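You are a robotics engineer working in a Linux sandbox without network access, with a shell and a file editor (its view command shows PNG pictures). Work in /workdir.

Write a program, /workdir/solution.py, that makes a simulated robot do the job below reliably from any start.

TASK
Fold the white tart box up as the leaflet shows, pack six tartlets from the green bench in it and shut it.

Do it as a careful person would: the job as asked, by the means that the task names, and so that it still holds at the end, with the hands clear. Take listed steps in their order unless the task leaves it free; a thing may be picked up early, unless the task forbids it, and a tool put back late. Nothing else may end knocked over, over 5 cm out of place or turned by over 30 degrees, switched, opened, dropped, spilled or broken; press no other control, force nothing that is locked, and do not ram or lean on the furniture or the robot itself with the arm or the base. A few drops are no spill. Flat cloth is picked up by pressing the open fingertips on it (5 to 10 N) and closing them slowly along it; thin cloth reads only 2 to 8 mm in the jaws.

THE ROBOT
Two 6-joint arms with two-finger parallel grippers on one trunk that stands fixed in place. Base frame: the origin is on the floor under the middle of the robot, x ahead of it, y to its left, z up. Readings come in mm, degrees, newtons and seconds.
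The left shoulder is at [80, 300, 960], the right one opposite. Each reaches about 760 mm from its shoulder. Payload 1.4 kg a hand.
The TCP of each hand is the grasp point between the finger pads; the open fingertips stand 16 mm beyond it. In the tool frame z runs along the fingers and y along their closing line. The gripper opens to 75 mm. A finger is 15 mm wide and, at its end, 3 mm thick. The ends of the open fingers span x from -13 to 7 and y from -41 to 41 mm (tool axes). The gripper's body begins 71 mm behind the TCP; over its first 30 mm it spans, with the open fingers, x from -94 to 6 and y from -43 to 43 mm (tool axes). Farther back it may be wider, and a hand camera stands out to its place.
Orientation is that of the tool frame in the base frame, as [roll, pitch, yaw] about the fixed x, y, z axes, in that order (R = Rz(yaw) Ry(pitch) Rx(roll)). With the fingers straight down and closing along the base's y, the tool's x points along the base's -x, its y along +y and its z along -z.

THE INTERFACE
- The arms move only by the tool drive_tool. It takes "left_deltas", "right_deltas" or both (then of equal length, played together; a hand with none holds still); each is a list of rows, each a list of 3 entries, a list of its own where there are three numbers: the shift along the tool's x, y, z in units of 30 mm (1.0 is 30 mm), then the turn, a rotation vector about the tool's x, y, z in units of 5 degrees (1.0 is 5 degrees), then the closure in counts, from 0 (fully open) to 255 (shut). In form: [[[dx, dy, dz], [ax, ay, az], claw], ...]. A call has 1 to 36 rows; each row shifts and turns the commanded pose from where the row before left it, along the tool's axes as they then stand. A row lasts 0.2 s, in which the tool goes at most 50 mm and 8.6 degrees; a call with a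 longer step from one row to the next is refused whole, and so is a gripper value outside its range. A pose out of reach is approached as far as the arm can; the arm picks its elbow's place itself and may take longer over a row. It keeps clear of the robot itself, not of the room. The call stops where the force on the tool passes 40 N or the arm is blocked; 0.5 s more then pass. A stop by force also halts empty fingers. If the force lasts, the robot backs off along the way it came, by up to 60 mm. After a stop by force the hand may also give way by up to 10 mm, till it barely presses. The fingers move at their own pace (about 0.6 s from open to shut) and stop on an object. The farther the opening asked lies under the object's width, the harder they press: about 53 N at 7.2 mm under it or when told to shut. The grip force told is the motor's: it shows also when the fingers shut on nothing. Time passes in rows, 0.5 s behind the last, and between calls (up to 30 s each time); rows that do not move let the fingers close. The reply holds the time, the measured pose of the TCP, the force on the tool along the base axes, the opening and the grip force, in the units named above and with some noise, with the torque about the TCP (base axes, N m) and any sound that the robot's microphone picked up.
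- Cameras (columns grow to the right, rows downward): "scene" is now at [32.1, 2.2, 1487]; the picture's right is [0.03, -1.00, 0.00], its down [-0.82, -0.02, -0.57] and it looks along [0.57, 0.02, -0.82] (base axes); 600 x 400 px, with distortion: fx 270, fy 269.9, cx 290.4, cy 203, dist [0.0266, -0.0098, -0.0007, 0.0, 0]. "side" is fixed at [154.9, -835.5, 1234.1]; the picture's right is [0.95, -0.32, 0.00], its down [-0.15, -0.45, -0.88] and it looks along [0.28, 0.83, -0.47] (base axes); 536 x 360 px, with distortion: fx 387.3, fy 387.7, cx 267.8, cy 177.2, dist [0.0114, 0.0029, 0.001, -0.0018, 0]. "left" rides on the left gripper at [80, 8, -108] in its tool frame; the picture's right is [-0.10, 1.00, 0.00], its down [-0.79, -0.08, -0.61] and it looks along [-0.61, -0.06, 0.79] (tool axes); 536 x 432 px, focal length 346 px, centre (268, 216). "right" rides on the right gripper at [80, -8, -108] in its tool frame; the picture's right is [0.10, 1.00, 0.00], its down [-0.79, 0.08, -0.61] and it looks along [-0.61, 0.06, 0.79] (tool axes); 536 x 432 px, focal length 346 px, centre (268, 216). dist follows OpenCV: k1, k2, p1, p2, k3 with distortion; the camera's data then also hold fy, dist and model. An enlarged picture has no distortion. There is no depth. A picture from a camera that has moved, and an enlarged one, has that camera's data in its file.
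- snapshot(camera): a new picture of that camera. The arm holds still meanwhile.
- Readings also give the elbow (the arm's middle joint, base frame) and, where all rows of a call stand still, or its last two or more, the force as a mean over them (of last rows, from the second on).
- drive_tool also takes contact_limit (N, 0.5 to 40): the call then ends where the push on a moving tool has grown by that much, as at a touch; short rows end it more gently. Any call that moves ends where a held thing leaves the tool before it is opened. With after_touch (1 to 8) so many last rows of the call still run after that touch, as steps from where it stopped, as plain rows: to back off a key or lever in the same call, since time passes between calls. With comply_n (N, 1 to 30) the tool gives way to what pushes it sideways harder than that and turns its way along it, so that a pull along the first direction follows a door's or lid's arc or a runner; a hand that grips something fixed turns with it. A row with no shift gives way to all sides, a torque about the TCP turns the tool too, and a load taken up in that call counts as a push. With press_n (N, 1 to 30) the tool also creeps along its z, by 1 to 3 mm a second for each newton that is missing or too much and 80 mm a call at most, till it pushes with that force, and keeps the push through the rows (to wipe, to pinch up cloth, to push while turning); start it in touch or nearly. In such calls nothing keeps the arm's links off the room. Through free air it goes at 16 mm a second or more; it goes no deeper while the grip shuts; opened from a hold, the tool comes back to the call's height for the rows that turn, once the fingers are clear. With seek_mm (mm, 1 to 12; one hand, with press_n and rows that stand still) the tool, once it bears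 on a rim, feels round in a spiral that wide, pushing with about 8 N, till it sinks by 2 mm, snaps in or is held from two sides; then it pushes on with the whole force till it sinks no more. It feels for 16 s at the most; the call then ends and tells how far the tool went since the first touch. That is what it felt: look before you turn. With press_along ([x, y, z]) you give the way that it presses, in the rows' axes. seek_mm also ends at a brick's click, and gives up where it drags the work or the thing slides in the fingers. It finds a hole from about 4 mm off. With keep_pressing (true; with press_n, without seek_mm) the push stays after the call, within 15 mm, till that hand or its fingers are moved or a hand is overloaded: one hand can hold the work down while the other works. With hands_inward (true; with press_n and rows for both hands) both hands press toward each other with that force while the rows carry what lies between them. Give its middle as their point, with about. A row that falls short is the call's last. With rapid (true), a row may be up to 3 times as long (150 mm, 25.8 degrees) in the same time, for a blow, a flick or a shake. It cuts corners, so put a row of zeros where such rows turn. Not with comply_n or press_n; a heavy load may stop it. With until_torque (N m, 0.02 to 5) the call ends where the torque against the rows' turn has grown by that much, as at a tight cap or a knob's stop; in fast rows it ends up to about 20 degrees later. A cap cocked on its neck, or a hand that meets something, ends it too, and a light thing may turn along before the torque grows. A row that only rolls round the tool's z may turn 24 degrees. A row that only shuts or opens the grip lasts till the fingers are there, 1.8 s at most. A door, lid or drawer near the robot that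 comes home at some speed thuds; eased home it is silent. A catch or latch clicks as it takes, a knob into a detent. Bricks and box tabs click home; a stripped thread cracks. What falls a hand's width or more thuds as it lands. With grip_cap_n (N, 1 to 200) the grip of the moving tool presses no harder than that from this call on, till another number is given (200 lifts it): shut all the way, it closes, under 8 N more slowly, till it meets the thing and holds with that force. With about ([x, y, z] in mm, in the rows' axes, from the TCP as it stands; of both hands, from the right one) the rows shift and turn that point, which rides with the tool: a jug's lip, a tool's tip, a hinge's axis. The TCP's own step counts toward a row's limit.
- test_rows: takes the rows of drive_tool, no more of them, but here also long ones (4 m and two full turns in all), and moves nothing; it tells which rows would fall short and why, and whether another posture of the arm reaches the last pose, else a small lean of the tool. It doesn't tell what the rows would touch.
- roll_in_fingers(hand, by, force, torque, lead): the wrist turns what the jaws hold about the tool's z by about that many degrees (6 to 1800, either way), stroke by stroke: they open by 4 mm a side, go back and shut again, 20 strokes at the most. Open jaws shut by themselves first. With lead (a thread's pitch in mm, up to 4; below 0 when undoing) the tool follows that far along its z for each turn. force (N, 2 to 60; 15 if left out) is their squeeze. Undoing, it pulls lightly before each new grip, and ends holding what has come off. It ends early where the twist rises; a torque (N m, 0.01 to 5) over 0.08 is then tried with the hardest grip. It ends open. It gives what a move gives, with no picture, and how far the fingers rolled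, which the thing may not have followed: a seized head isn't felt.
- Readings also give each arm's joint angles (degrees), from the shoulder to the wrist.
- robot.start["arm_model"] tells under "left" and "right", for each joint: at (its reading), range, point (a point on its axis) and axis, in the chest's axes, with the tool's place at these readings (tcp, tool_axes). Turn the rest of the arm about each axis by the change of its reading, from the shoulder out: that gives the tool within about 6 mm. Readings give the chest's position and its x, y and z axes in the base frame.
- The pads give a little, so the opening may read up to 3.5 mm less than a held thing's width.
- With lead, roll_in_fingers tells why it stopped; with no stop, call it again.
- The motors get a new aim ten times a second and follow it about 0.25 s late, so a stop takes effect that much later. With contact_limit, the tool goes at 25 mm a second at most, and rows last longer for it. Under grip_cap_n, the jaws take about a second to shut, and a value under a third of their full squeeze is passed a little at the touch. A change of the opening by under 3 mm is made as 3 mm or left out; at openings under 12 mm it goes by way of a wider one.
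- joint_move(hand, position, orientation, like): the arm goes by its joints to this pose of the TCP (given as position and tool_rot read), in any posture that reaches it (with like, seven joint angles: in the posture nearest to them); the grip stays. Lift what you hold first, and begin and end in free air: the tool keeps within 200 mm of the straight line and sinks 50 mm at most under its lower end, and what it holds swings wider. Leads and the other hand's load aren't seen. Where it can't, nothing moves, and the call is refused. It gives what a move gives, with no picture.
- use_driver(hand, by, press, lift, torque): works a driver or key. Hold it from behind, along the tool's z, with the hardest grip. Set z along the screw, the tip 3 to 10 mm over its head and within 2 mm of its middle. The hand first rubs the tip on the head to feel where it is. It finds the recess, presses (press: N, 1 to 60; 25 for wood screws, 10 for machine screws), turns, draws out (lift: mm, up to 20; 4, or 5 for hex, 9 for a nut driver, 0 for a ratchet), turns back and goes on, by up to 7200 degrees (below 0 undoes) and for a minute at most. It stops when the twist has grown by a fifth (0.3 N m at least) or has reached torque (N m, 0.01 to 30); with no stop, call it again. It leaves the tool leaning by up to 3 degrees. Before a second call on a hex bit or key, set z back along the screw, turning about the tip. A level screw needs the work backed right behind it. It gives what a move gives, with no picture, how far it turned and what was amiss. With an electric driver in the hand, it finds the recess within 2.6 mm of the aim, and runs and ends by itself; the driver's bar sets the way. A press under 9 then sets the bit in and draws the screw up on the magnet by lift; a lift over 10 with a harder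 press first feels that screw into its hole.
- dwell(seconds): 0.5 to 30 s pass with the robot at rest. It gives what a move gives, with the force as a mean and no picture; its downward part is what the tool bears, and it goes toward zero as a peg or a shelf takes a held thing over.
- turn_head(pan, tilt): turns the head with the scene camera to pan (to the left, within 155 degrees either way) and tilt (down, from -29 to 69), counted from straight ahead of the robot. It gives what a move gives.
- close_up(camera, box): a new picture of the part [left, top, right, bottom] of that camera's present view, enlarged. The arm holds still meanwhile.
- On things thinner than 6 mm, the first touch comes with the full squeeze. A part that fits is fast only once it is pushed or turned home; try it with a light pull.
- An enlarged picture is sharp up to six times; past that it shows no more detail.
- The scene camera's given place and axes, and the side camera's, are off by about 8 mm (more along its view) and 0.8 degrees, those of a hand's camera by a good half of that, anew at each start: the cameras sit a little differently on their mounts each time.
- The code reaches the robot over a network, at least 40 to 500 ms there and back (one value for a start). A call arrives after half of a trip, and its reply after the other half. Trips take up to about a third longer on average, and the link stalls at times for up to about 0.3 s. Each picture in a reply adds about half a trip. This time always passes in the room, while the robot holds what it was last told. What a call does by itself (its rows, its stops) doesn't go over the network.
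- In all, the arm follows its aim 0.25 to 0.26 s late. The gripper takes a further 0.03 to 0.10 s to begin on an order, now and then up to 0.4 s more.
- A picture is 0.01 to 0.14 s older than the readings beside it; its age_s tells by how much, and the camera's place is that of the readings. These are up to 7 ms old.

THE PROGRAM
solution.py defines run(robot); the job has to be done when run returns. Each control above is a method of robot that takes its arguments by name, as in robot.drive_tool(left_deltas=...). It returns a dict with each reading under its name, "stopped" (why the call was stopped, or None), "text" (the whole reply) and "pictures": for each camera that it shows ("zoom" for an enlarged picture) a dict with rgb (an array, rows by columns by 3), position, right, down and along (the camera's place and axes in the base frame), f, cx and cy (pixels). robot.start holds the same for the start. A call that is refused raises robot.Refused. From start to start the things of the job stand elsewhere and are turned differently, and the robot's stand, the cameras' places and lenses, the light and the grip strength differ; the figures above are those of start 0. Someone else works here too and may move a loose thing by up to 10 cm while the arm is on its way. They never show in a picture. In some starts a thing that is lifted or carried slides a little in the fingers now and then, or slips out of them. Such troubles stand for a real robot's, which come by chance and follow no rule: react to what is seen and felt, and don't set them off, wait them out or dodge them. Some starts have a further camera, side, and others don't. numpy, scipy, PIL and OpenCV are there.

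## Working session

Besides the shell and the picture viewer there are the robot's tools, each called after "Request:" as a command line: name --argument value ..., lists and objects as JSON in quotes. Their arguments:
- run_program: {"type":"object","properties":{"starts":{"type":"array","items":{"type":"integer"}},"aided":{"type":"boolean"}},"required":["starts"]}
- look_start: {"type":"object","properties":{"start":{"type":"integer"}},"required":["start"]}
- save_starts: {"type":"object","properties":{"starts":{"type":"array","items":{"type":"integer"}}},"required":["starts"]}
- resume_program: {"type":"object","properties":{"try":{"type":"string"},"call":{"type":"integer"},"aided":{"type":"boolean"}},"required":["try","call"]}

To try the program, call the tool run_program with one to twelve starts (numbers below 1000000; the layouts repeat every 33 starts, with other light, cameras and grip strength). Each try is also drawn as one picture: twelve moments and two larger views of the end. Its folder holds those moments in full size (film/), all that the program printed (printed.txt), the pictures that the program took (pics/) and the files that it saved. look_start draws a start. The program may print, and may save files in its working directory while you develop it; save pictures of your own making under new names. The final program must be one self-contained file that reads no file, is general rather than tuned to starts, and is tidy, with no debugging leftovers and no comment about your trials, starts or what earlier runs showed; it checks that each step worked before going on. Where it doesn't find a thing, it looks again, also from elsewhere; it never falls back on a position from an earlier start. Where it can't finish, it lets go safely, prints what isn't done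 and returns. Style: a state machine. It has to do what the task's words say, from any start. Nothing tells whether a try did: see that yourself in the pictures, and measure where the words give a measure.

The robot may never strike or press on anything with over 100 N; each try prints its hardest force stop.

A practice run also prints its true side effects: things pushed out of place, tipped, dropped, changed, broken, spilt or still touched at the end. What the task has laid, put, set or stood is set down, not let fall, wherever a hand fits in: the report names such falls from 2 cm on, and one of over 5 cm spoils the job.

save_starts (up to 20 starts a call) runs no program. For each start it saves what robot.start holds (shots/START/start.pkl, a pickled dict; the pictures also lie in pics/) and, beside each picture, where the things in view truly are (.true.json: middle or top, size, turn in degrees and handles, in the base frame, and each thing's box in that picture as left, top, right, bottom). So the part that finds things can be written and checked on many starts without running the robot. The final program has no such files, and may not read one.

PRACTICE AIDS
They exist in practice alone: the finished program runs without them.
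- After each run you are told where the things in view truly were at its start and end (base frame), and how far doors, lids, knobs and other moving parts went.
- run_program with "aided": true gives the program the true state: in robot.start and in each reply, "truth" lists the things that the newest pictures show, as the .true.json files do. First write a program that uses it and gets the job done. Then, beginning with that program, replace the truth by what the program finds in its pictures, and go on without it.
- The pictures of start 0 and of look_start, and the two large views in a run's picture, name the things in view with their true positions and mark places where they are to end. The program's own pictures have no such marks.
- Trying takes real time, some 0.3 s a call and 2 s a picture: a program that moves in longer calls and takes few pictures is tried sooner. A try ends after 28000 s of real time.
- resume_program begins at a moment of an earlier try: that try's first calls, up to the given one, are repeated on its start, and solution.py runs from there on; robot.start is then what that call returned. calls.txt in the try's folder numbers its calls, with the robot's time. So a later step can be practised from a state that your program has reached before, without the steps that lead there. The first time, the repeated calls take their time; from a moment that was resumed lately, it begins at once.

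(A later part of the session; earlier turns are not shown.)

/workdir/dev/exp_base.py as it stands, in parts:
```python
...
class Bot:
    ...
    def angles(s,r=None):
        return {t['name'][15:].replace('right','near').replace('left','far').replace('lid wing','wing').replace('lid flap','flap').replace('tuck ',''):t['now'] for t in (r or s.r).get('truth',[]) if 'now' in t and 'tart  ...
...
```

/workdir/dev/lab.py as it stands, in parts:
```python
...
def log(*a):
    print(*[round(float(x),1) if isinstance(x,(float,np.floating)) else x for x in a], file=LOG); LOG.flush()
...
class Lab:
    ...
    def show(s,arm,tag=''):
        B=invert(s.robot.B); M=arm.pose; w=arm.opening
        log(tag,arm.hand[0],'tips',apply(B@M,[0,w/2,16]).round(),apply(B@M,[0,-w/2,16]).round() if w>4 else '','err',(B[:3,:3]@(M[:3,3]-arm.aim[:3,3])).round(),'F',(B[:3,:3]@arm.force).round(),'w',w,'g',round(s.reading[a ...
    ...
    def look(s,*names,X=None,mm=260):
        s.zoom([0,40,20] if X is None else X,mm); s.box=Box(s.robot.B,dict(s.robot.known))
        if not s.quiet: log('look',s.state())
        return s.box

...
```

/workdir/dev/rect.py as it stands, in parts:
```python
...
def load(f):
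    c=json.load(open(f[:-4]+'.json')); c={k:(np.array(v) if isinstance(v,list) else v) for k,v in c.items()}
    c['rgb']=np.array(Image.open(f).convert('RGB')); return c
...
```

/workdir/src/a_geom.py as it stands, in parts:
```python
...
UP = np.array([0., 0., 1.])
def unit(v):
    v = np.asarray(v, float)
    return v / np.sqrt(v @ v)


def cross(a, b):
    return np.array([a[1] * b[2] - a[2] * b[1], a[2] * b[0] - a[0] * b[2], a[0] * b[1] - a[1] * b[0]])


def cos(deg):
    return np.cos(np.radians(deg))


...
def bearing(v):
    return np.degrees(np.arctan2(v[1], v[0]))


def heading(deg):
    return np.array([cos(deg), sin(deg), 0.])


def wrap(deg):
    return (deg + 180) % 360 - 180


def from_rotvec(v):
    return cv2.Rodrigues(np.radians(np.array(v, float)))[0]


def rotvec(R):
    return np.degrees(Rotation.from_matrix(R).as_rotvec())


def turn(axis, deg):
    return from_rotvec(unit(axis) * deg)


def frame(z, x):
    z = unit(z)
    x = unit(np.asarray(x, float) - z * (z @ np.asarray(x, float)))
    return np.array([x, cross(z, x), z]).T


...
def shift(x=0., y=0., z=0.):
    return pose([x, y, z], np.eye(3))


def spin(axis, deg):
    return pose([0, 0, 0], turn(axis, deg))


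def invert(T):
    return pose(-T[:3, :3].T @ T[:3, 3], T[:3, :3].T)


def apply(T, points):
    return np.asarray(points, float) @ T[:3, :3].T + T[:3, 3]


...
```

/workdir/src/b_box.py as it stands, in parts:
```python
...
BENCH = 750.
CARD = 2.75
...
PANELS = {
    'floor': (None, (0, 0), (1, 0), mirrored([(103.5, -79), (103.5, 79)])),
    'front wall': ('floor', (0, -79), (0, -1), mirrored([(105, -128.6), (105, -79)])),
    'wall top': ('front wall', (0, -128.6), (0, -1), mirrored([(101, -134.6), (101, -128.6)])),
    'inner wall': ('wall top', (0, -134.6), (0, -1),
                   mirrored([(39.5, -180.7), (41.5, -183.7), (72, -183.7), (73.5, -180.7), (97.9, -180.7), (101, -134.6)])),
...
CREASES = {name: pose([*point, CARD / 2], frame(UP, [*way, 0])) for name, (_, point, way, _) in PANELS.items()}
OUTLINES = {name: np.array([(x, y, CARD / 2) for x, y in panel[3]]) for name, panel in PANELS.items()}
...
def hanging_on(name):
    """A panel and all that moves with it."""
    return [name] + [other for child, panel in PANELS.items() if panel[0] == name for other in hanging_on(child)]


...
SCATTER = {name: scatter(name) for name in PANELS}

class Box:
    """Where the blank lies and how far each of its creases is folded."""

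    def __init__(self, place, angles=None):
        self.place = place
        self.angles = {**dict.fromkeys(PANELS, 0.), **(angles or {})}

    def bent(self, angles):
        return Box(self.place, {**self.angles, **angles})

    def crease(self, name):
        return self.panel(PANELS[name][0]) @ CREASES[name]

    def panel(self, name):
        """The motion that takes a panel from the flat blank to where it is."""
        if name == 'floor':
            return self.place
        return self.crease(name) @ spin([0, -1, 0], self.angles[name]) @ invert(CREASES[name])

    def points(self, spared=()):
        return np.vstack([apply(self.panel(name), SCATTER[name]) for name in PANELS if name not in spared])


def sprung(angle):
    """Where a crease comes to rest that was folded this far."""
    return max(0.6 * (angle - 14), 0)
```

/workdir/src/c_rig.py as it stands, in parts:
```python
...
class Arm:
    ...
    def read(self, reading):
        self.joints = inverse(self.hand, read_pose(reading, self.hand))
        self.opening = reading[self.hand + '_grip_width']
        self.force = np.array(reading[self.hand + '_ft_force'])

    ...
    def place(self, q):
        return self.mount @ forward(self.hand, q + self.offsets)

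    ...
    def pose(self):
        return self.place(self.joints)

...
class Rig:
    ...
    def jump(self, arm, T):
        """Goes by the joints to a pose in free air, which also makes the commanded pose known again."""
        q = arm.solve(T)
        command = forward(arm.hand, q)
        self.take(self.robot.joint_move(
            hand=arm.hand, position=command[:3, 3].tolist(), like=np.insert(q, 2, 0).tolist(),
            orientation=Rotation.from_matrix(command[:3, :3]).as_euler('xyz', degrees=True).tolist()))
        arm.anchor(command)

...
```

```bash
cd /workdir; df -h . | tail -1; du -sh runs; cp -r src src_old; python3 - <<'E'
s=open('src/b_box.py').read()
i=s.index('class Box:')
s=s[:i]+'''class Box:
    """Where the blank lies and how far each of its creases is folded."""

    def __init__(self, place, angles=None):
        self.place = place
        self.angles = {**dict.fromkeys(PANELS, 0.), **(angles or {})}
        self.motions = {'floor': place}

    def bent(self, angles):
        return Box(self.place, {**self.angles, **angles})

    def moved(self, place):
        return Box(place, self.angles)

    def crease(self, name):
        return self.panel(PANELS[name][0]) @ CREASES[name]

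    def panel(self, name):
        """The motion that takes a panel from the flat blank to where it is."""
        if name not in self.motions:
            self.motions[name] = self.crease(name) @ spin([0, -1, 0], self.angles[name]) @ invert(CREASES[name])
        return self.motions[name]

    def points(self, spared=()):
        return np.vstack([apply(self.panel(name), SCATTER[name]) for name in PANELS if name not in spared])


def lying(x, y, yaw):
    return pose([x, y, BENCH], turn(UP, yaw))


def levelled(place):
    return lying(*place[:2, 3], bearing(place[:, 0]))


def sprung(angle):
    """Where a crease comes to rest that was folded this far."""
    return max(0.6 * (angle - 14), 0)


'''
open('src/b_box.py','w').write(s)
E
cat > src/c_eyes.py <<'E'
# ------------------------------------------------------------------ seeing the box

NAMES = list(PANELS)
CARRIES = np.array([[other in hanging_on(name) for other in NAMES] for name in NAMES])
CHART_CORNER = np.array([-170, -200])


def draw_chart():
    """The flat blank at a millimetre a cell; each cell holds the number of its panel, or -1."""
    chart = np.full((530, 340), -1, np.int16)
    for index, name in enumerate(NAMES):
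        cv2.fillPoly(chart, [np.round((OUTLINES[name][:, :2] - CHART_CORNER) * 8).astype(np.int32)], index, shift=3)
    return chart


CHART = draw_chart()


def panel_at(points):
    cells = np.clip(points[..., :2] - CHART_CORNER + .5, 0, np.array(CHART.shape[::-1]) - 1).astype(int)
    return CHART[cells[..., 1], cells[..., 0]]


def rim_marks(spacing=8):
    """Points round each panel: the panel, the point, the way along the rim, the way out, and the panel across a crease."""
    marks = []
    for index, name in enumerate(NAMES):
        outline = OUTLINES[name]
        for a, b in zip(outline, np.roll(outline, -1, 0)):
            length, along = np.linalg.norm(b - a), unit(b - a)
            out = cross(along, UP) * np.sign(cv2.contourArea(outline[:, :2].astype(np.float32), True))
            count = round((length - 4) / spacing)
            for t in np.arange(count) + .5:
                point = a + along * (2 + t * (length - 4) / count)
                other = panel_at(point + 2 * out)
                joined = other >= 0 and (PANELS[name][0] == NAMES[other] or PANELS[NAMES[other]][0] == name)
                marks.append((index, point, along, out, other if joined else -1))
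    return [np.array(column) for column in zip(*marks)]


RIM_PANEL, RIM_POINT, RIM_ALONG, RIM_OUT, RIM_JOINED = rim_marks()


def camera_pose(picture):
    return pose(picture['position'], frame(picture['along'], picture['right']))


def sample(image, uv):
    uv = np.asarray(uv, np.float32)
    flat = uv.reshape(-1, uv.shape[-2], 2)
    return cv2.remap(image, flat, None, cv2.INTER_LINEAR).reshape(uv.shape[:-1] + image.shape[2:])


def nudged(T, step):
    """A pose shifted and turned about its own origin, both along the base's axes."""
    return pose(T[:3, 3] + step[:3], from_rotvec(step[3:6]) @ T[:3, :3])


def offset(A, B):
    """The step that nudges A onto B."""
    return np.r_[B[:3, 3] - A[:3, 3], rotvec(B[:3, :3] @ A[:3, :3].T)]


class View:
    """A picture without distortion, and where its camera stood."""

    def __init__(self, picture, camera):
        self.camera, self.f, self.centre = camera, picture['f'], np.array([picture['cx'], picture['cy']])
        self.colour = np.log(cv2.GaussianBlur(picture['rgb'].astype(np.float32), (0, 0), .9) + 8)
        self.light = self.colour.min(2)
        self.slope = np.dstack(np.gradient(self.light)[::-1])
        self.open = np.zeros(self.light.shape, np.float32)
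        self.open[4:-4, 4:-4] = 1

    def project(self, points):
        local = (points - self.camera[:3, 3]) @ self.camera[:3, :3]
        return self.centre + self.f * local[..., :2] / np.maximum(local[..., 2:], 1)

    def hide(self, balls):
        for *middle, radius in balls:
            depth = (middle - self.camera[:3, 3]) @ self.camera[:3, 2]
            if depth > radius:
                cv2.circle(self.open, self.project(np.array(middle)).astype(int).tolist(), int(self.f * (radius + 7) / depth), 0, -1)

    def rims(self, box):
        """The points of the box's rims that this camera sees, and how each of them should look."""
        motions = np.array([box.panel(name) for name in NAMES])
        turns, places, eye = motions[:, :3, :3], motions[:, :3, 3], self.camera[:3, 3]
        points, along, out = (np.einsum('nij,nj->ni', turns[RIM_PANEL], v) for v in (RIM_POINT, RIM_ALONG, RIM_OUT))
        points, normal = points + places[RIM_PANEL], turns[RIM_PANEL, :, 2]
        back = eye - points
        back /= np.linalg.norm(back, axis=1)[:, None]
        across = np.cross(along, back)
        length = np.linalg.norm(across, axis=1)
        across *= (np.sign((across * out).sum(1) + 1e-9) / length)[:, None]
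        face = normal * np.sign((normal * back).sum(1))[:, None] * CARD / 2
        eyes = np.einsum('pji,pj->pi', turns, eye - places)

        def pierced(targets):
            """How far before the targets their lines of sight pass through each panel; -inf where they miss it."""
            rays = (targets - eye) @ turns
            part = (CARD / 2 - eyes[:, 2:]) / (rays[..., 2] + 1e-9)
            hit = panel_at(eyes[:, None] + rays * part[..., None]) == np.arange(len(NAMES))[:, None]
            hit[RIM_PANEL, np.arange(len(targets))] = False
            return np.where(hit, (1 - part) * np.linalg.norm(targets - eye, axis=1), -np.inf).max(0)

        beside = pierced(points + 4 * across)
        cut, backed = RIM_JOINED < 0, beside > -np.inf
        folded = (normal * turns[RIM_JOINED, :, 2]).sum(1) < cos(30)
        seen = (pierced(points + face - across) < 2.5) & (cut | folded) & ((beside < 4) | ~cut)
        edge_on = (out * back).sum(1) > .4
        kinds = [(seen & ~backed, 1, 1, 1.), (seen & backed & cut & edge_on, 1, 1, .8), (seen & backed & cut & edge_on, -1, -1, .8),
                 (seen & backed & cut & ~edge_on, 1, 0, .6), (seen & backed & ~cut, 1, 0, .25)]
        index = np.concatenate([np.flatnonzero(kind[0]) for kind in kinds])
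        side, darkening, weight = np.repeat([kind[1:] for kind in kinds], [kind[0].sum() for kind in kinds], axis=0).T
        points = points[index] + face[index] * side[:, None]
        uv = self.project(points)
        way = self.project(points + along[index]) - uv
        way = np.c_[way[:, 1], -way[:, 0]] / np.linalg.norm(way, axis=1)[:, None]
        way *= np.sign(((self.project(points + across[index]) - uv) * way).sum(1))[:, None]
        return dict(panel=RIM_PANEL[index], points=points, uv=uv, way=way, darkening=darkening, weight=weight * length[index])

    def contrast(self, rims, steps):
        """How well, from 0 to 1, the picture shows each rim point so many pixels farther out."""
        spots = rims['uv'][:, None] + rims['way'][:, None] * np.asarray(steps)[:, None]
        fall = -(sample(self.slope, spots) * rims['way'][:, None]).sum(2)
        sign = rims['darkening'][:, None]
        fall = np.maximum(np.where(sign == 0, np.abs(fall), sign * fall), 0)
        return fall / (fall + np.where(sign == 0, .025, .05)) * sample(self.open, spots)

    def agreement(self, box, slack=2):
        """How much of the box the picture bears out, and how much of it should show."""
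        rims = self.rims(box)
        weight = rims['weight'] * sample(self.open, rims['uv'])
        return weight @ (self.contrast(rims, np.arange(-slack, slack + 1)).max(1) - .35), weight.sum()

    def shifted(self, box, reach):
        """The best agreement that a shift of the box over the bench gives, and the box so shifted."""
        rims = {key: value[::2] for key, value in self.rims(box).items()}
        angle, wide = np.degrees(np.arctan2(rims['way'][:, 1], rims['way'][:, 0])), np.ones((5, 5), np.uint8)
        steps = np.arange(-reach, reach + 1, 4.)
        moves = np.stack(np.meshgrid(steps, steps, 0.), -1).reshape(-1, 3)
        total = np.zeros(len(moves))
        for sector in range(0, 360, 30):
            chosen = (np.abs(wrap(angle - sector)) <= 15) & (rims['darkening'] > 0)
            if chosen.any():
                fall = cv2.dilate(np.maximum(self.slope @ -heading(sector)[:2].astype(np.float32), 0), wide)
                votes = (fall / (fall + .05) - .35) * self.open
                total += sample(votes, self.project(rims['points'][chosen] + moves[:, None])) @ rims['weight'][chosen]
        return total.max(), box.moved(shift(*moves[total.argmax()]) @ box.place)

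    def fit(self, box, expected, spread, ranges=(8, 6, 4, 3, 2, 2)):
        """Draws the box onto the picture's edges. spread: how far the six of its place and each angle may be from the expected."""
        for reach in ranges:
            rims = self.rims(box)
            steps = np.arange(-reach - 1, reach + 1.1, .5)
            contrast = self.contrast(rims, steps)
            peaks = (contrast[:, 1:-1] >= contrast[:, :-2]) & (contrast[:, 1:-1] > contrast[:, 2:])
            at = (peaks * contrast[:, 1:-1] * (1 - .3 * (steps[1:-1] / (reach + 1)) ** 2)).argmax(1)
            before, peak, after = (contrast[np.arange(len(at)), at + i] for i in range(3))
            miss = steps[at + 1] + np.clip((before - after) / np.minimum(before - 2 * peak + after, -1e-6), -1, 1) / 4
            trust = rims['weight'] * np.clip(peak - .3, 0, .5) * peaks.any(1) * (contrast[:, 1:-1].max(1) > 0)
            points = rims['points']
            ways = [np.tile(axis, (len(points), 1)) for axis in np.eye(3)]
            ways += [np.radians(np.cross(axis, points - box.place[:3, 3])) for axis in np.eye(3)]
            for index, name in enumerate(NAMES[1:], 1):
                crease = box.crease(name)
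                ways.append(np.radians(np.cross(points - crease[:3, 3], crease[:3, 1])) * CARRIES[index, rims['panel'], None])
            slopes = ((self.project(points + np.array(ways)) - rims['uv']) * rims['way']).sum(2).T
            astray = np.r_[offset(box.place, expected.place), [expected.angles[name] - box.angles[name] for name in NAMES[1:]]]
            step = np.zeros(len(spread))
            for softness in reach, reach / 2, reach / 3, reach / 3:
                weights = trust / (1 + ((miss - slopes @ step) / softness) ** 2) / (reach / 2) ** 2
                doubt = np.linalg.inv(slopes.T * weights @ slopes + np.diag(spread ** -2.))
                step = doubt @ (slopes.T * weights @ miss + astray / spread ** 2)
            box = Box(nudged(box.place, step), {name: box.angles[name] + more for name, more in zip(NAMES[1:], step[6:])})
        return box, doubt
E
git mv 2>/dev/null; mv src/c_rig.py src/d_rig.py; mv src/d_skills.py src/f_skills.py; mv src/e_back.py src/g_back.py; mv src/f_shut.py src/h_shut.py
cat > dev/vis.py <<'E'
import glob,sys,pickle,time,json
exec(''.join(open(f).read() for f in sorted(glob.glob('/workdir/src/[a-y]_*.py'))))
np.set_printoptions(precision=1,suppress=True,linewidth=200)
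def overlay(v,box,scale=1):
    im=np.clip(np.exp(v.colour)-8,0,255).astype(np.uint8)[...,::-1].copy();im=(im*(.6+.4*v.open[...,None])).astype(np.uint8)
    im=cv2.resize(im,None,fx=scale,fy=scale,interpolation=cv2.INTER_CUBIC);r=v.rims(box)
    for uv,d,w in zip(r['uv'],r['darkening'],r['weight']):
        cv2.circle(im,tuple(int(x) for x in ((uv+.5)*scale-.5).round()),1,{1:(0,0,255),-1:(255,0,0),0:(0,255,255)}[int(d)],-1)
    return im
def tile(ims,cols,out='/workdir/m.png'):
    H=max(i.shape[0] for i in ims);W=max(i.shape[1] for i in ims);M=np.zeros((H*((len(ims)+cols-1)//cols),W*min(cols,len(ims)),3),np.uint8)
    for k,i in enumerate(ims): M[k//cols*H:k//cols*H+i.shape[0],k%cols*W:k%cols*W+i.shape[1]]=i
    cv2.imwrite(out,M)
def loadpic(f):
    p=json.load(open(f[:-4]+'.json'));p['rgb']=cv2.imread(f)[...,::-1].copy();return p
E
cat > dev/t.py <<'E'
from vis import *
ims=[]
for s in (0,1,7):
    B,shots=pickle.load(open(f'/workdir/runs/005_start{s}/shots.pkl','rb'))
    p=shots[0][1]['pictures']['zoom'];v=View(p,camera_pose(p));t=time.time()
    g=Box(B);sc,b=max((v.shifted(g.moved(nudged(B,[30,-20,0,0,0,a])),60) for a in (-3,0,3)),key=lambda x:x[0]);t1=time.time()
    b,d=v.fit(b,b,np.r_[50,50,50,5,5,5,np.full(len(NAMES)-1,.01)]);t2=time.time()
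    print(sc,offset(B,b.place),np.sqrt(np.diag(d))[:6]*10,v.agreement(b),t1-t,t2-t1,time.time()-t2)
    ims.append(overlay(v,b))
tile(ims,3)
E
cd dev; python3 t.py
```

```text
/dev/vda        252G  2.0G   80G   3% /
493M	runs
42.83748208250106 [ 1.6 -3.1 -5.8  0.3 -0.1 -0.9] [3.9 2.8 7.2 1.8 1.5 1. ] (np.float64(108.56957000283398), np.float64(212.83326722091786)) 0.0626981258392334 0.035179853439331055 0.003073453903198242
41.20010690709508 [-26.    8.1  12.5   0.3   0.3  -0.2] [3.7 3.1 6.8 1.7 1.4 1. ] (np.float64(111.94628332416231), np.float64(220.43694788950933)) 0.050943613052368164 0.02841496467590332 0.0024323463439941406
46.60404861248296 [ 5.7 11.  -0.   0.3 -0.3  0.4] [4.8 2.9 8.7 1.7 1.4 1. ] (np.float64(108.13508774840433), np.float64(221.93418422481386)) 0.04606461524963379 0.02340555191040039 0.0022945404052734375
```

View /workdir/m.png

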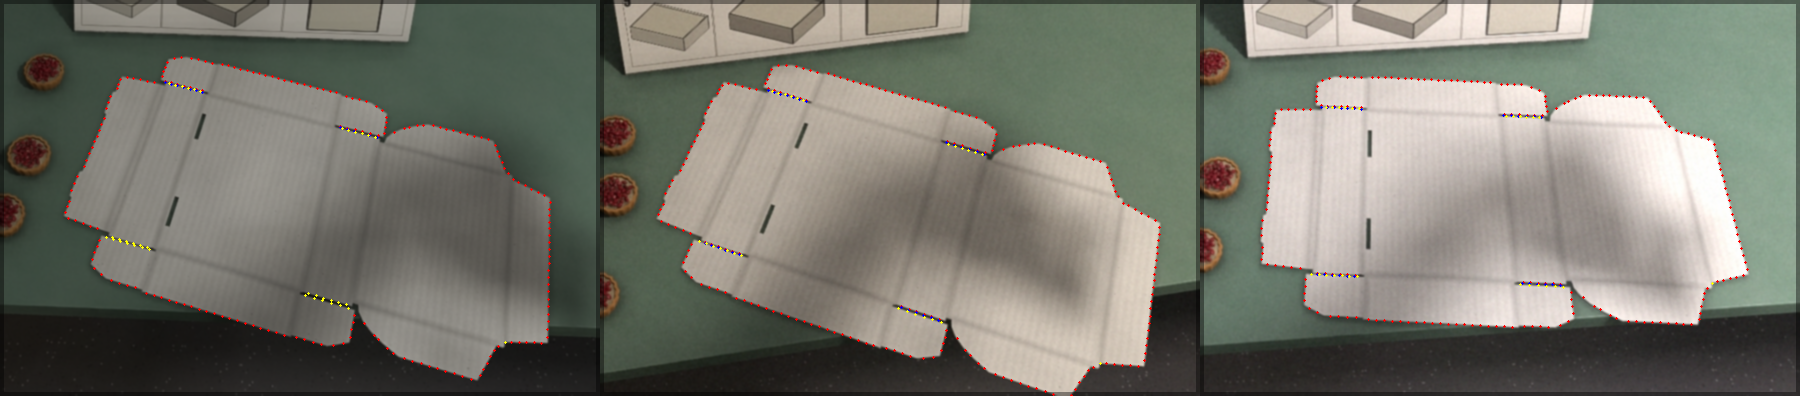

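```bash
cd /workdir; python3 - <<'E'
s=open('src/c_eyes.py').read()
s=s.replace('''        self.colour = np.log(cv2.GaussianBlur(picture['rgb'].astype(np.float32), (0, 0), .9) + 8)
        self.light = self.colour.min(2)
        self.slope = np.dstack(np.gradient(self.light)[::-1])
        self.open = np.zeros(self.light.shape, np.float32)
''','''        colour = cv2.GaussianBlur(picture['rgb'].astype(np.float32), (0, 0), .9) + 8
        light = colour.min(2)
        self.colour = np.log(colour)
        self.slope = np.dstack(np.gradient(light)[::-1]) / cv2.blur(cv2.dilate(light, np.ones((11, 11))), (5, 5))[..., None]
        self.open = np.zeros(light.shape, np.float32)
''').replace("np.where(sign == 0, .025, .05)","np.where(sign == 0, .022, .04)").replace("fall / (fall + .05)","fall / (fall + .04)")
open('src/c_eyes.py','w').write(s)
E
cat > dev/t.py <<'E'
from vis import *
p=loadpic('/workdir/runs/005_start0/pics/003_zoom.png');C=camera_pose(p)
def ray(p,u,v): return camera_pose(p)[:3,:3]@[(u-p['cx'])/p['f'],(v-p['cy'])/p['f'],1]
F=[C[:3,3]+ray(p,*q)*(750-C[2,3])/ray(p,*q)[2] for q in((75,30),(408,41))];w=np.linalg.norm(F[0]-F[1]);print(F,w)
p=loadpic('/workdir/start0/pics/000_scene.png');r=[ray(p,263,87),ray(p,398,89.5)];r=[x/-x[2] for x in r];k=w/np.linalg.norm(r[0]-r[1]);print([C[:3,3]+k*x for x in r])
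for s in (0,1,7):
    B,shots=pickle.load(open(f'/workdir/runs/005_start{s}/shots.pkl','rb'))
    p=shots[0][1]['pictures']['zoom'];v=View(p,camera_pose(p));g=Box(B);sc,b=v.shifted(g,40)
    b,d=v.fit(b,b,np.r_[50,50,50,5,5,5,np.full(len(NAMES)-1,.01)]);print(offset(B,b.place),v.agreement(b))
    r=v.rims(b);st=np.arange(-3,3.1,.25);m=st[v.contrast(r,st).argmax(1)];k=r['weight']>.85;print('miss',m[k].mean(),m[k].std())
E
cd dev; python3 t.py; python3 - <<'E'
import json
print({t['name'] for i in range(20) for t in json.load(open(f'/workdir/shots/{i}/pics/000_scene.true.json'))['things'] if 'tart' not in t['name']})
E
```

```text
[array([654.8, 111.7, 750. ]), array([ 648.6, -303.4,  750. ])] 415.12473852673645
[array([ 802.7,  108.7, 1007.8]), array([ 801. , -306.5, 1007.8])]
[ 2.1 -3.2 -6.6  0.3  0.  -0.9] (np.float64(104.13196541459175), np.float64(212.798978582073))
miss 0.015151515151515152 0.25029826101553576
[-25.5   7.9  11.7   0.3   0.4  -0.2] (np.float64(107.57206903783009), np.float64(220.71089073292433))
miss -0.0732484076433121 0.4463770885390777
[ 6.2 10.8 -0.8  0.3 -0.2  0.4] (np.float64(104.26302409413265), np.float64(221.90179701881348))
miss 0.014705882352941176 0.2343731978016063
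set()
```

```bash
cd /workdir; for r in 072 075 076 078; do echo == $r; sed -n '/^def main/,$p' runs/${r}_start0/solution.py | cut -c1-250; done; cat runs/075*/log.txt | sed 's/  */ /g' | cut -c1-200; cat runs/078*/log.txt | sed 's/  */ /g'| head -12 | cut -c1-200; python3 - <<'E'
import pickle,glob
for r,m in (('051','pre'),('061','squeezed'),('067','locked'),('069','ears'),('072','back')):
    d=pickle.loads(pickle.load(open(glob.glob(f'runs/{r}*/marks.pkl')[0],'rb'))[m][1]);k,B,_=d['_truth'];print(m,B[:2,3],{a:round(b) for a,b in k.items()})
E
```

```text
== 072
def main(s):
    s.watch=('near wing','far wing','back wall','lid','flap');s.dec=0
    L,R=s.left,s.right
    s.raise_back();s.look();s.mark('back')
    W2=pose([390,-200,750],turn(UP,128));W=pose([380,-200,750],turn(UP,180))
    b2=Box(W2,s.box.angles);b1=Box(W,s.box.angles)
    sw=np.vstack([R.sweep(s.plan_lid_fold(b2,n,155)[1][::3],20) for n in('near wing','far wing')])
    sf=R.sweep(s.plan_lid_fold(b1,'flap',120)[1][::3],20)
    s.reach(R,pose([400,-420,1010],frame([0,0,-1],[-1,0,0])),30)
    T=s.plan_grip(L,['near side'],s.other(L),[(W2,sw),(W,sf)])
    s.grip(L,T,'');s.look();s.carry_tray(L,W2);s.look();s.mark('turned')
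    for n in('far wing','near wing'):
        s.fold_on_lid(n,155,30);s.look()
    s.reach(R,pose([400,-420,1050],frame([0,0,-1],[-1,0,0])),30)
    s.mark('wings')
    s.carry_tray(L,W);s.look()
    s.fold_on_lid('flap',120,0);s.look();s.mark('flap')

X.main=main
== 075
def main(s):
    s.watch=('near wing','far wing','back wall','lid','flap');s.dec=0
    L,R=s.left,s.right
    PITCH=shift(y=-80)@spin([1,0,0],15)@shift(y=80)
    W2=pose([420,-160,750],turn(UP,125))@PITCH;W=pose([410,-170,750],turn(UP,168))
    b2=Box(W2,s.box.angles);b1=Box(W,s.box.angles)
    sw=np.vstack([R.sweep(s.plan_lid_fold(b2,n,155)[1][::3],20) for n in('near wing','far wing')])
    sf=R.sweep(s.plan_lid_fold(b1,'flap',120)[1][::3],20)
    s.reach(R,pose([420,-380,960],frame([.3,0,-1],[-1,0,0])),30)
    T=s.plan_grip(L,['front wall'],[(W2,sw),(W,sf)])
    s.grip(L,T,'');s.look();s.carry_tray(L,W2);s.look();s.mark('turned')
    for n in('far wing','near wing'):
        s.fold_on_lid(n,155,30);s.look()
    s.reach(R,pose([420,-480,1000],frame([.5,-.2,-1],[-1,0,0])),30)
    s.mark('wings')
    s.carry_tray(L,W);s.look()
    s.fold_on_lid('flap',120,0);s.look();s.mark('flap')

X.main=main
== 076
def main(s):
    import re
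    L,R=s.left,s.right;rg=np.random.default_rng(1);D=[]
    for a in(L,R): a.offsets=np.zeros(6);a.mount=np.eye(4)
    s.jump(R,pose([380,-380,960],frame([0,0,-1],[-1,0,0])))
    for LT in(pose([400,-60,880],frame([0,-.2,-1],[-1,0,0])),pose([420,-100,870],frame([.3,-.6,-1],[0,1,0])),pose([380,-40,870],frame([.2,-.1,-1],[-.3,-1,0])),pose([430,-120,870],frame([0,-1,-1],[-1,0,0]))):
        if L.room(LT,0)<1: log('skip',L.solve(LT));continue
        s.jump(L,LT);s.move(L,LT,width=3,rest=3);A=L.balls(L.pose,3);n=0
        for it in range(4000):
            if n>=110: break
            q=rg.uniform([-60,-10,30,-85,20,-115],[0,70,150,85,160,115]);T=R.place(q)
            if T[2,2]>.1 or T[2,3]<800 or R.room(T,75)<2 or not -25<gap_between(R.balls(T,75),A)<10: continue
            P=[R.place(q+[k,0,0,0,0,0]) for k in np.linspace(24,0,35)]
            if gap_between(R.balls(P[0],75),A)<70 or min(R.room(p,75) for p in P[::6])<2: continue
            rows=[]
            for a,b in zip([R.command]+P,P):
                st=invert(a)@b;rows.append([(st[:3,3]/30).tolist(),(rotvec(st[:3,:3])/5).tolist(),0])
            try: r=s.robot.test_rows(right_deltas=rows)
            except s.robot.Refused as e: continue
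            n+=1
            if len(D)<2: log(r['text'][:600])
            D.append((L.joints.copy(),[R.solve(p) for p in P],r['text']))
    pickle.dump(D,open('gap.pkl','wb'));log(len(D))

X.main=main
== 078
def main(s):
    s.watch=('near wing','far wing','back wall','lid','flap');s.dec=0
    L,R=s.left,s.right
    W=pose([410,-170,750],turn(UP,168))
    s.carry_tray(L,W);s.look()
    s.fold_on_lid('flap',110,0);s.reach(R,pose([420,-480,1000],frame([.5,-.2,-1],[-1,0,0])),30);s.ungrip(L,26);s.look();s.mark('flap')
    s.shut_lid()

X.main=main
near wing (0, 0, (38, 82, 1)) 9.2
far wing (0, 0, (38, 82, 1)) 9.2
flap (0, 0, (0, -25, -1)) 10.0
grip ('front wall', 18, 30, 1) 10.9
look box[ 367. -204.] y181 t0 bw=39
 ~moved [55. 44.] drive_tool ['carry_tray:978']
look box[ 421. -160.] y126 t15 bw=39
MARK turned 267
far wing (0, 0, (38, 82, 1)) 9.2
in r tips [-128. 193. 113.] [-128. 212. 89.] err [ 1. -1. 0.] F [0. 3. 3.] w 30.0 g 0 box[ 421. -160.] y126 t15 bw=39
shut r tips [-128. 202. 101.] err [ 1. -1. -0.] F [-2. 3. 3.] w 1.9 g 52 box[ 421. -160.] y126 t15 bw=39
top r tips [-72. 196. 110.] err [2. 1. 1.] F [-2. -2. 5.] w 2.2 g 53 box[ 420. -160.] y126 t15 bw=39 fw=151 f=-14
look box[ 420. -160.] y126 t15 bw=39 fw=151 f=-14
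look box[ 421. -160.] y126 t15 bw=39 fw=91
near wing (0, 0, (38, 82, 1)) 9.2
in r tips [131. 210. 91.] [131. 192. 114.] err [ 2. -2. 2.] F [1. 3. 3.] w 30.0 g 0 box[ 421. -160.] y126 t15 bw=39 fw=91
shut r tips [131. 201. 101.] err [ 2. -3. 2.] F [3. 4. 3.] w 2.2 g 53 box[ 421. -160.] y126 t15 bw=39 fw=91
top r tips [ 70. 195. 109.] err [-0. -1. 1.] F [-1. -2. 5.] w 2.2 g 53 box[ 419. -160.] y125 t16 bw=39 nw=151 fw=91 f=-11
look box[ 419. -160.] y125 t16 bw=39 nw=151 fw=91 f=-11
look box[ 419. -160.] y125 t16 bw=39 nw=91 fw=91
MARK wings 296
 ~moved [-10. -10.] drive_tool ['carry_tray:978']
look box[ 409. -170.] y168 t1 bw=38 nw=91 fw=91
flap (0, 0, (0, -25, -1)) 10.0
in r tips [ 1. 243. 148.] [ 1. 261. 123.] err [ 0. -1. 1.] F [-4. 7. -1.] w 30.0 g 0 box[ 410. -170.] y168 t1 bw=38 nw=91 fw=91
shut r tips [ 1. 251. 137.] err [ 0. -1. 1.] F [-2. 5. -0.] w 1.9 g 53 box[ 410. -170.] y168 t1 bw=38 nw=91 fw=91
 !! right hand out of reach, approached as far as the arm can: row 20 (row 20: the arm would meet the other arm; short by 5.0 mm and 6.0 degrees)
FAILED Setback('a row fell short') ['main:1086', 'fold_on_lid:968', 'move:439', 'send:414']
 ~moved [-10. -10.] drive_tool ['carry_tray:980']
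look box[ 409. -170.] y168 t1 bw=38 nw=91 fw=91
flap (0, -15, (0, -25, -1)) 9.1
in r tips [ 1. 244. 147.] [ 0. 262. 123.] err [-0. -0. 0.] F [-4. 8. -1.] w 30.0 g 0 box[ 410. -170.] y168 t1 bw=38 nw=91 fw=91
shut r tips [ 1. 252. 136.] err [-0. -1. 0.] F [-4. 8. 0.] w 1.9 g 53 box[ 410. -170.] y168 t1 bw=38 nw=91 fw=91
top r tips [ 5. 245. 95.] err [-4. -2. 2.] F [-1. 1. 4.] w 2.2 g 53 box[ 414. -168.] y169 t0 bw=38 nw=91 fw=91 f=108
look box[ 414. -168.] y169 t0 bw=38 nw=91 fw=91 f=108
look box[ 413. -170.] y169 t0 bw=38 nw=91 fw=91 f=56
MARK flap 313
pushing the lid over (0, -12, -1) 8.8
tucking the flap in (0, 0, 1) 10.0
under r tips [ 2. 162. 92.] [ 2. 200. 54.] err [ 1. -2. 1.] F [-5. 5. -2.] w 54.0 g 0 box[ 415. -166.] y169 t0 bw=54 nw=91 fw=91 f=56
pre [ 370. -211.] {'near side': 79, 'near back ear': -1, 'near front ear': 76, 'back wall': 0, 'near wing': 0, 'front wall': 0, 'wall top': 0, 'inner wall': 22, 'far side': 82, 'far back ear': -10, 'far front ear': 77, 'far wing': 0}
squeezed [ 367. -214.] {'near side': 87, 'near back ear': -1, 'near front ear': 90, 'back wall': 0, 'near wing': 0, 'front wall': 90, 'wall top': 44, 'inner wall': 123, 'far side': 87, 'far back ear': -10, 'far front ear': 90, 'far wing': 0}
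locked [ 365. -211.] {'near side': 89, 'near back ear': -1, 'near front ear': 90, 'back wall': 0, 'near wing': 0, 'front wall': 90, 'wall top': 81, 'inner wall': 99, 'far side': 89, 'far back ear': -9, 'far front ear': 90, 'far wing': 0, 'lid': 0}
ears [ 365. -211.] {'near side': 90, 'near back ear': 88, 'near front ear': 90, 'back wall': 0, 'near wing': 0, 'front wall': 90, 'wall top': 80, 'inner wall': 99, 'far side': 90, 'far back ear': 88, 'far front ear': 90, 'far wing': 0, 'lid': 0, 'flap': 0}
back [ 367. -211.] {'near side': 90, 'near back ear': 90, 'near front ear': 90, 'back wall': 39, 'near wing': 0, 'front wall': 90, 'wall top': 80, 'inner wall': 99, 'far side': 91, 'far back ear': 90, 'far front ear': 90, 'far wing': 0, 'lid': 0, 'flap': 0}
```

```bash
cd /workdir; for r in 061 063 067; do echo == $r; sed -n '/^def main/,$p' runs/${r}_start0/solution.py | cut -c1-250;  cat runs/${r}*/log.txt | sed 's/  */ /g; s/\[ /[/g; s/\.\([] ]\)/\1/g' | cut -c1-170; done
```

```text
== 061
def main(s):
    s.watch=('near side','far side','near front ear','far front ear','front wall','wall top','inner wall')
    s.roll_front();s.look();s.mark('squeezed')
    s.press_top()
    s.look(X=[0,-60,30],mm=130)
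    s.release(s.right);s.show(s.left)
    s.let_go(s.left,40);s.look();s.mark('rolled')

X.main=main
roll (47, 21, 1) 10.0
hold (0, 0, 1) 8.7
hold r tips [-125 0 9] [-51 -0 -1] err [3 -0 -2] F [-2 -0 19] w 74.4 g 0 box[370 -211] y179 t0 ns=79 nfe=76 iw=22 fs=82 ffe=77
look box[370 -211] y179 t0 ns=79 nfe=76 iw=22 fs=82 ffe=77
up l tips [44 -106 42] [44 -87 70] err [-3 -2 0] F [4 -8 4] w 33.7 g 0 box[370 -211] y179 t0 ns=75 nfe=85 fw=74 wt=6 iw=32 fs=78 ffe=86
upright r tips [-108 -4 8] [-56 -4 1] err [0 -0 0] F [-8 1 11] w 53.3 g 2 box[368 -214] y179 t0 ns=75 nfe=84 fw=73 wt=5 iw=30 fs=92 ffe=89
up l tips [39 -90 45] [40 -68 74] err [-5 2 5] F [4 -8 4] w 36.6 g 0 box[368 -214] y179 t0 ns=75 nfe=89 fw=88 wt=5 iw=30 fs=92 ffe=90
(24, 62, 44, 46)[-0.3 -1.1 -0.7] l tips [39 -88 38] [40 -56 70] err [-6 2 6] F [1 -7 0] w 45.9 g 0 box[368 -214] y179 t0 ns=76 nfe=94 fw=91 wt=12 iw=45 fs=92 ffe=90
(33, 50, 28, 47)[0.1 -1.2 -2 ] l tips [37 -83 42] [37 -43 65] err [-8 6 13] F [5 -12 6] w 45.9 g 0 box[368 -214] y179 t0 ns=77 nfe=96 fw=91 wt=20 iw=57 fs=92 ffe=90
(35, 40, 12, 46)[0.3 -1.7 -4.3] l tips [35 -79 44] [35 -35 56] err [-10 12 13] F [5 -12 6] w 45.9 g 0 box[368 -214] y179 t0 ns=79 nfe=96 fw=91 wt=19 iw=75 fs=92 ffe=90
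(35, 40, 12, 46)[-0.1 -1 -5.7] l tips [35 -80 42] [35 -35 54] err [-9 12 11] F [2 -8 8] w 46.2 g 1 box[368 -214] y179 t0 ns=80 nfe=96 fw=91 wt=19 iw=78 fs=92 ffe=90
(35, 40, 12, 46)[-0.6 -0.5 -6.8] l tips [36 -81 40] [36 -36 51] err [-9 10 8] F [0 -7 7] w 46.2 g 1 box[368 -214] y179 t0 ns=80 nfe=96 fw=90 wt=18 iw=82 fs=92 ffe=90
(35, 40, 12, 46)[-1.4 0.1 -7.3] l tips [37 -85 31] [37 -40 42] err [-8 7 -0] F [-1 -3 6] w 46.2 g 1 box[368 -214] y179 t0 ns=82 nfe=92 fw=90 wt=17 iw=97 fs=92 ffe=90
(32, 30, 0, 42)[-2.2 0.7 -6.1] l tips [40 -79 32] [40 -38 34] err [-5 12 2] F [3 -11 6] w 41.1 g 4 box[368 -214] y179 t0 ns=82 nfe=90 fw=90 wt=18 iw=106 fs=92 ffe=90
sq l tips [39 -78 31] [39 -45 32] err [-6 8 -1] F [2 -7 4] w 32.6 g 7 box[368 -214] y179 t0 ns=84 nfe=90 fw=90 wt=18 iw=115 fs=85 ffe=90
sq l tips [39 -77 32] [38 -51 33] err [-6 8 0] F [-8 13 2] w 25.9 g 7 box[368 -214] y179 t0 ns=85 nfe=90 fw=90 wt=22 iw=119 fs=85 ffe=90
sq l tips [36 -78 32] [36 -59 33] err [-8 7 1] F [-8 13 3] w 18.9 g 11 box[367 -214] y179 t0 ns=86 nfe=90 fw=90 wt=27 iw=124 fs=86 ffe=90
sq l tips [36 -78 32] [36 -65 32] err [-8 5 1] F [-5 11 2] w 12.6 g 22 box[367 -214] y179 t0 ns=87 nfe=90 fw=90 wt=42 iw=124 fs=87 ffe=90
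free l tips [35 -78 33] [35 -65 33] err [-8 5 1] F [-5 10 -1] w 12.6 g 11 box[367 -214] y179 t0 ns=87 nfe=90 fw=90 wt=44 iw=123 fs=87 ffe=90
look box[367 -214] y179 t0 ns=87 nfe=90 fw=90 wt=44 iw=123 fs=87 ffe=90
MARK squeezed 172
(-85, 0, 8) 4.1
FAILED Setback('there is no clear way for the hand') ['main:928', 'press_top:837', 'reach:550', 'travel:493']
== 063
def main(s):
    s.watch=('near side','far side','front wall','wall top','inner wall')
    L,R=s.left,s.right;T=shift(z=-9)@R.aim
    s.move(R,T,push=(0,0,-20),rest=2);s.show(R,'20')
    s.move(L,L.aim,width=0,rest=4,grip_cap_n=5,yielding=True);s.show(L,'cap5')
    s.move(R,T,push=(0,0,-30),rest=2);s.show(R,'30')
    s.move(L,L.aim,width=12,rest=4,grip_cap_n=200,yielding=True);s.show(L,'w12')
    s.move(L,shift(z=-10)@L.aim,push=(0,0,-6),rest=2,yielding=True);s.show(L,'down')
    s.move(R,T,push=(0,0,-35),rest=2);s.show(R,'35')
    s.move(L,L.aim,width=16,rest=4,yielding=True);s.show(L,'w16')
    s.move(L,L.aim,width=22,push=(0,0,0),rest=4,yielding=True);s.show(L,'w22')
    s.move(L,L.aim,width=0,rest=4,yielding=True);s.show(L,'w0')
    s.robot.dwell(seconds=20);s.show(R,'dwell')
    s.robot.close_up(camera='right',box=[168,100,368,260]);s.robot.close_up(camera='left',box=[168,100,368,260])

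X.main=main
20 r tips [-85 -68 51] err [1 4 -5] F [-1 0 22] w 0.0 g 41 box[367 -213] y180 t0 ns=88 fw=90 wt=58 iw=120 fs=88
cap5 l tips [34 -78 33] [34 -69 33] err [-7 3 1] F [-3 5 -3] w 8.9 g 7 box[366 -213] y180 t0 ns=88 fw=90 wt=59 iw=119 fs=88
30 r tips [-82 -68 44] err [4 5 -12] F [-3 1 29] w 0.0 g 41 box[366 -213] y179 t0 ns=88 fw=90 wt=67 iw=112 fs=88
 !! heard: click, click
w12 l tips [36 -79 32] [36 -66 32] err [-6 3 1] F [-0 -0 0] w 12.6 g 0 box[366 -213] y179 t0 ns=89 fw=90 wt=82 iw=97 fs=89
down l tips [40 -81 8] [40 -68 8] err [-3 1 -14] F [-1 2 4] w 12.6 g 1 box[366 -212] y179 t0 ns=89 fw=90 wt=86 iw=94 fs=89
35 r tips [-82 -66 40] err [4 6 -15] F [-5 -0 35] w 0.0 g 41 box[366 -212] y179 t0 ns=89 fw=90 wt=90 iw=90 fs=89
w16 l tips [41 -84 4] [41 -68 4] err [-2 -1 -18] F [-0 0 5] w 15.5 g 1 box[366 -212] y179 t0 ns=89 fw=90 wt=92 iw=89 fs=89
w22 l tips [40 -90 5] [40 -68 5] err [-3 -3 -17] F [-1 4 1] w 21.5 g 0 box[366 -212] y179 t0 ns=90 fw=90 wt=94 iw=87 fs=90
w0 l tips [40 -77 5] [40 -69 5] err [-3 -0 -17] F [-2 3 -0] w 8.5 g 54 box[365 -210] y178 t0 ns=90 fw=90 wt=94 iw=87 fs=90
dwell r tips [-81 -65 40] err [4 6 -15] F [-5 -0 36] w 0.0 g 40 box[365 -210] y178 t0 ns=90 fw=90 wt=94 iw=86 fs=90
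== 067
def main(s):
    s.watch=('near side','far side','front wall','wall top','inner wall');s.clicks=0;s.dec=1
    L=s.left
    s.move(L,L.aim,width=0,rest=4,grip_cap_n=200,yielding=True)
    s.press_top();log(s.clicks)
    s.move(L,L.aim,width=0,rest=4,grip_cap_n=30,yielding=True);s.show(L)
    s.look();s.mark('locked')

X.main=main
(-85, 0, 8) 3.8
26 r tips [-82 -74 45] err [4 2 -10] F [-1 -1 29] w 0.0 g 41 box[366 -213] y179 t1 ns=87.9 fw=90.6 wt=57.5 iw=121.7 fs=87.9
12 l tips [35 -78 32] [35 -65 32] err [-7 4 0] F [-0 0 -0] w 12.6 g 2 box[365 -212] y179 t0 ns=88.4 fw=90.2 wt=71.2 iw=100.4 fs=88.4
down l tips [35 -78 27] [35 -65 27] err [-7 3 15] F [0 1 8] w 12.6 g 3 box[365 -212] y179 t0 ns=88.4 fw=90.2 wt=71.3 iw=100.3 fs=88.4
MARK onfloor 181
25 l tips [35 -78 27] [35 -66 27] err [-7 3 14] F [-0 2 10] w 11.8 g 21 box[365 -212] y179 t0 ns=88.4 fw=90.4 wt=70.8 iw=101.1 fs=88.4
open l tips [35 -78 27] [35 -66 27] err [-7 3 14] F [-1 3 11] w 11.8 g 21 box[365 -212] y179 t0 ns=88.4 fw=90.5 wt=70.5 iw=101.6 fs=88.4
35 l tips [35 -78 27] [35 -66 27] err [-7 3 14] F [-2 2 12] w 11.5 g 31 box[365 -212] y179 t0 ns=88.4 fw=90.5 wt=69.9 iw=103.1 fs=88.4
 !! heard: click, click
open l tips [37 -81 13] [37 -68 13] err [-5 1 0] F [-1 1 3] w 12.9 g 0 box[365 -212] y179 t0 ns=88.9 fw=90.3 wt=81.6 iw=97.5 fs=88.9
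2
 l tips [37 -78 12] [37 -69 12] err [-5 0 -1] F [2 -3 6] w 8.9 g 34 box[365 -211] y179 t0 ns=88.9 fw=89.6 wt=81.4 iw=99.1 fs=88.9
look box[365 -211] y179 t0 ns=88.9 fw=89.6 wt=81.4 iw=99.1 fs=88.9
MARK locked 189
```

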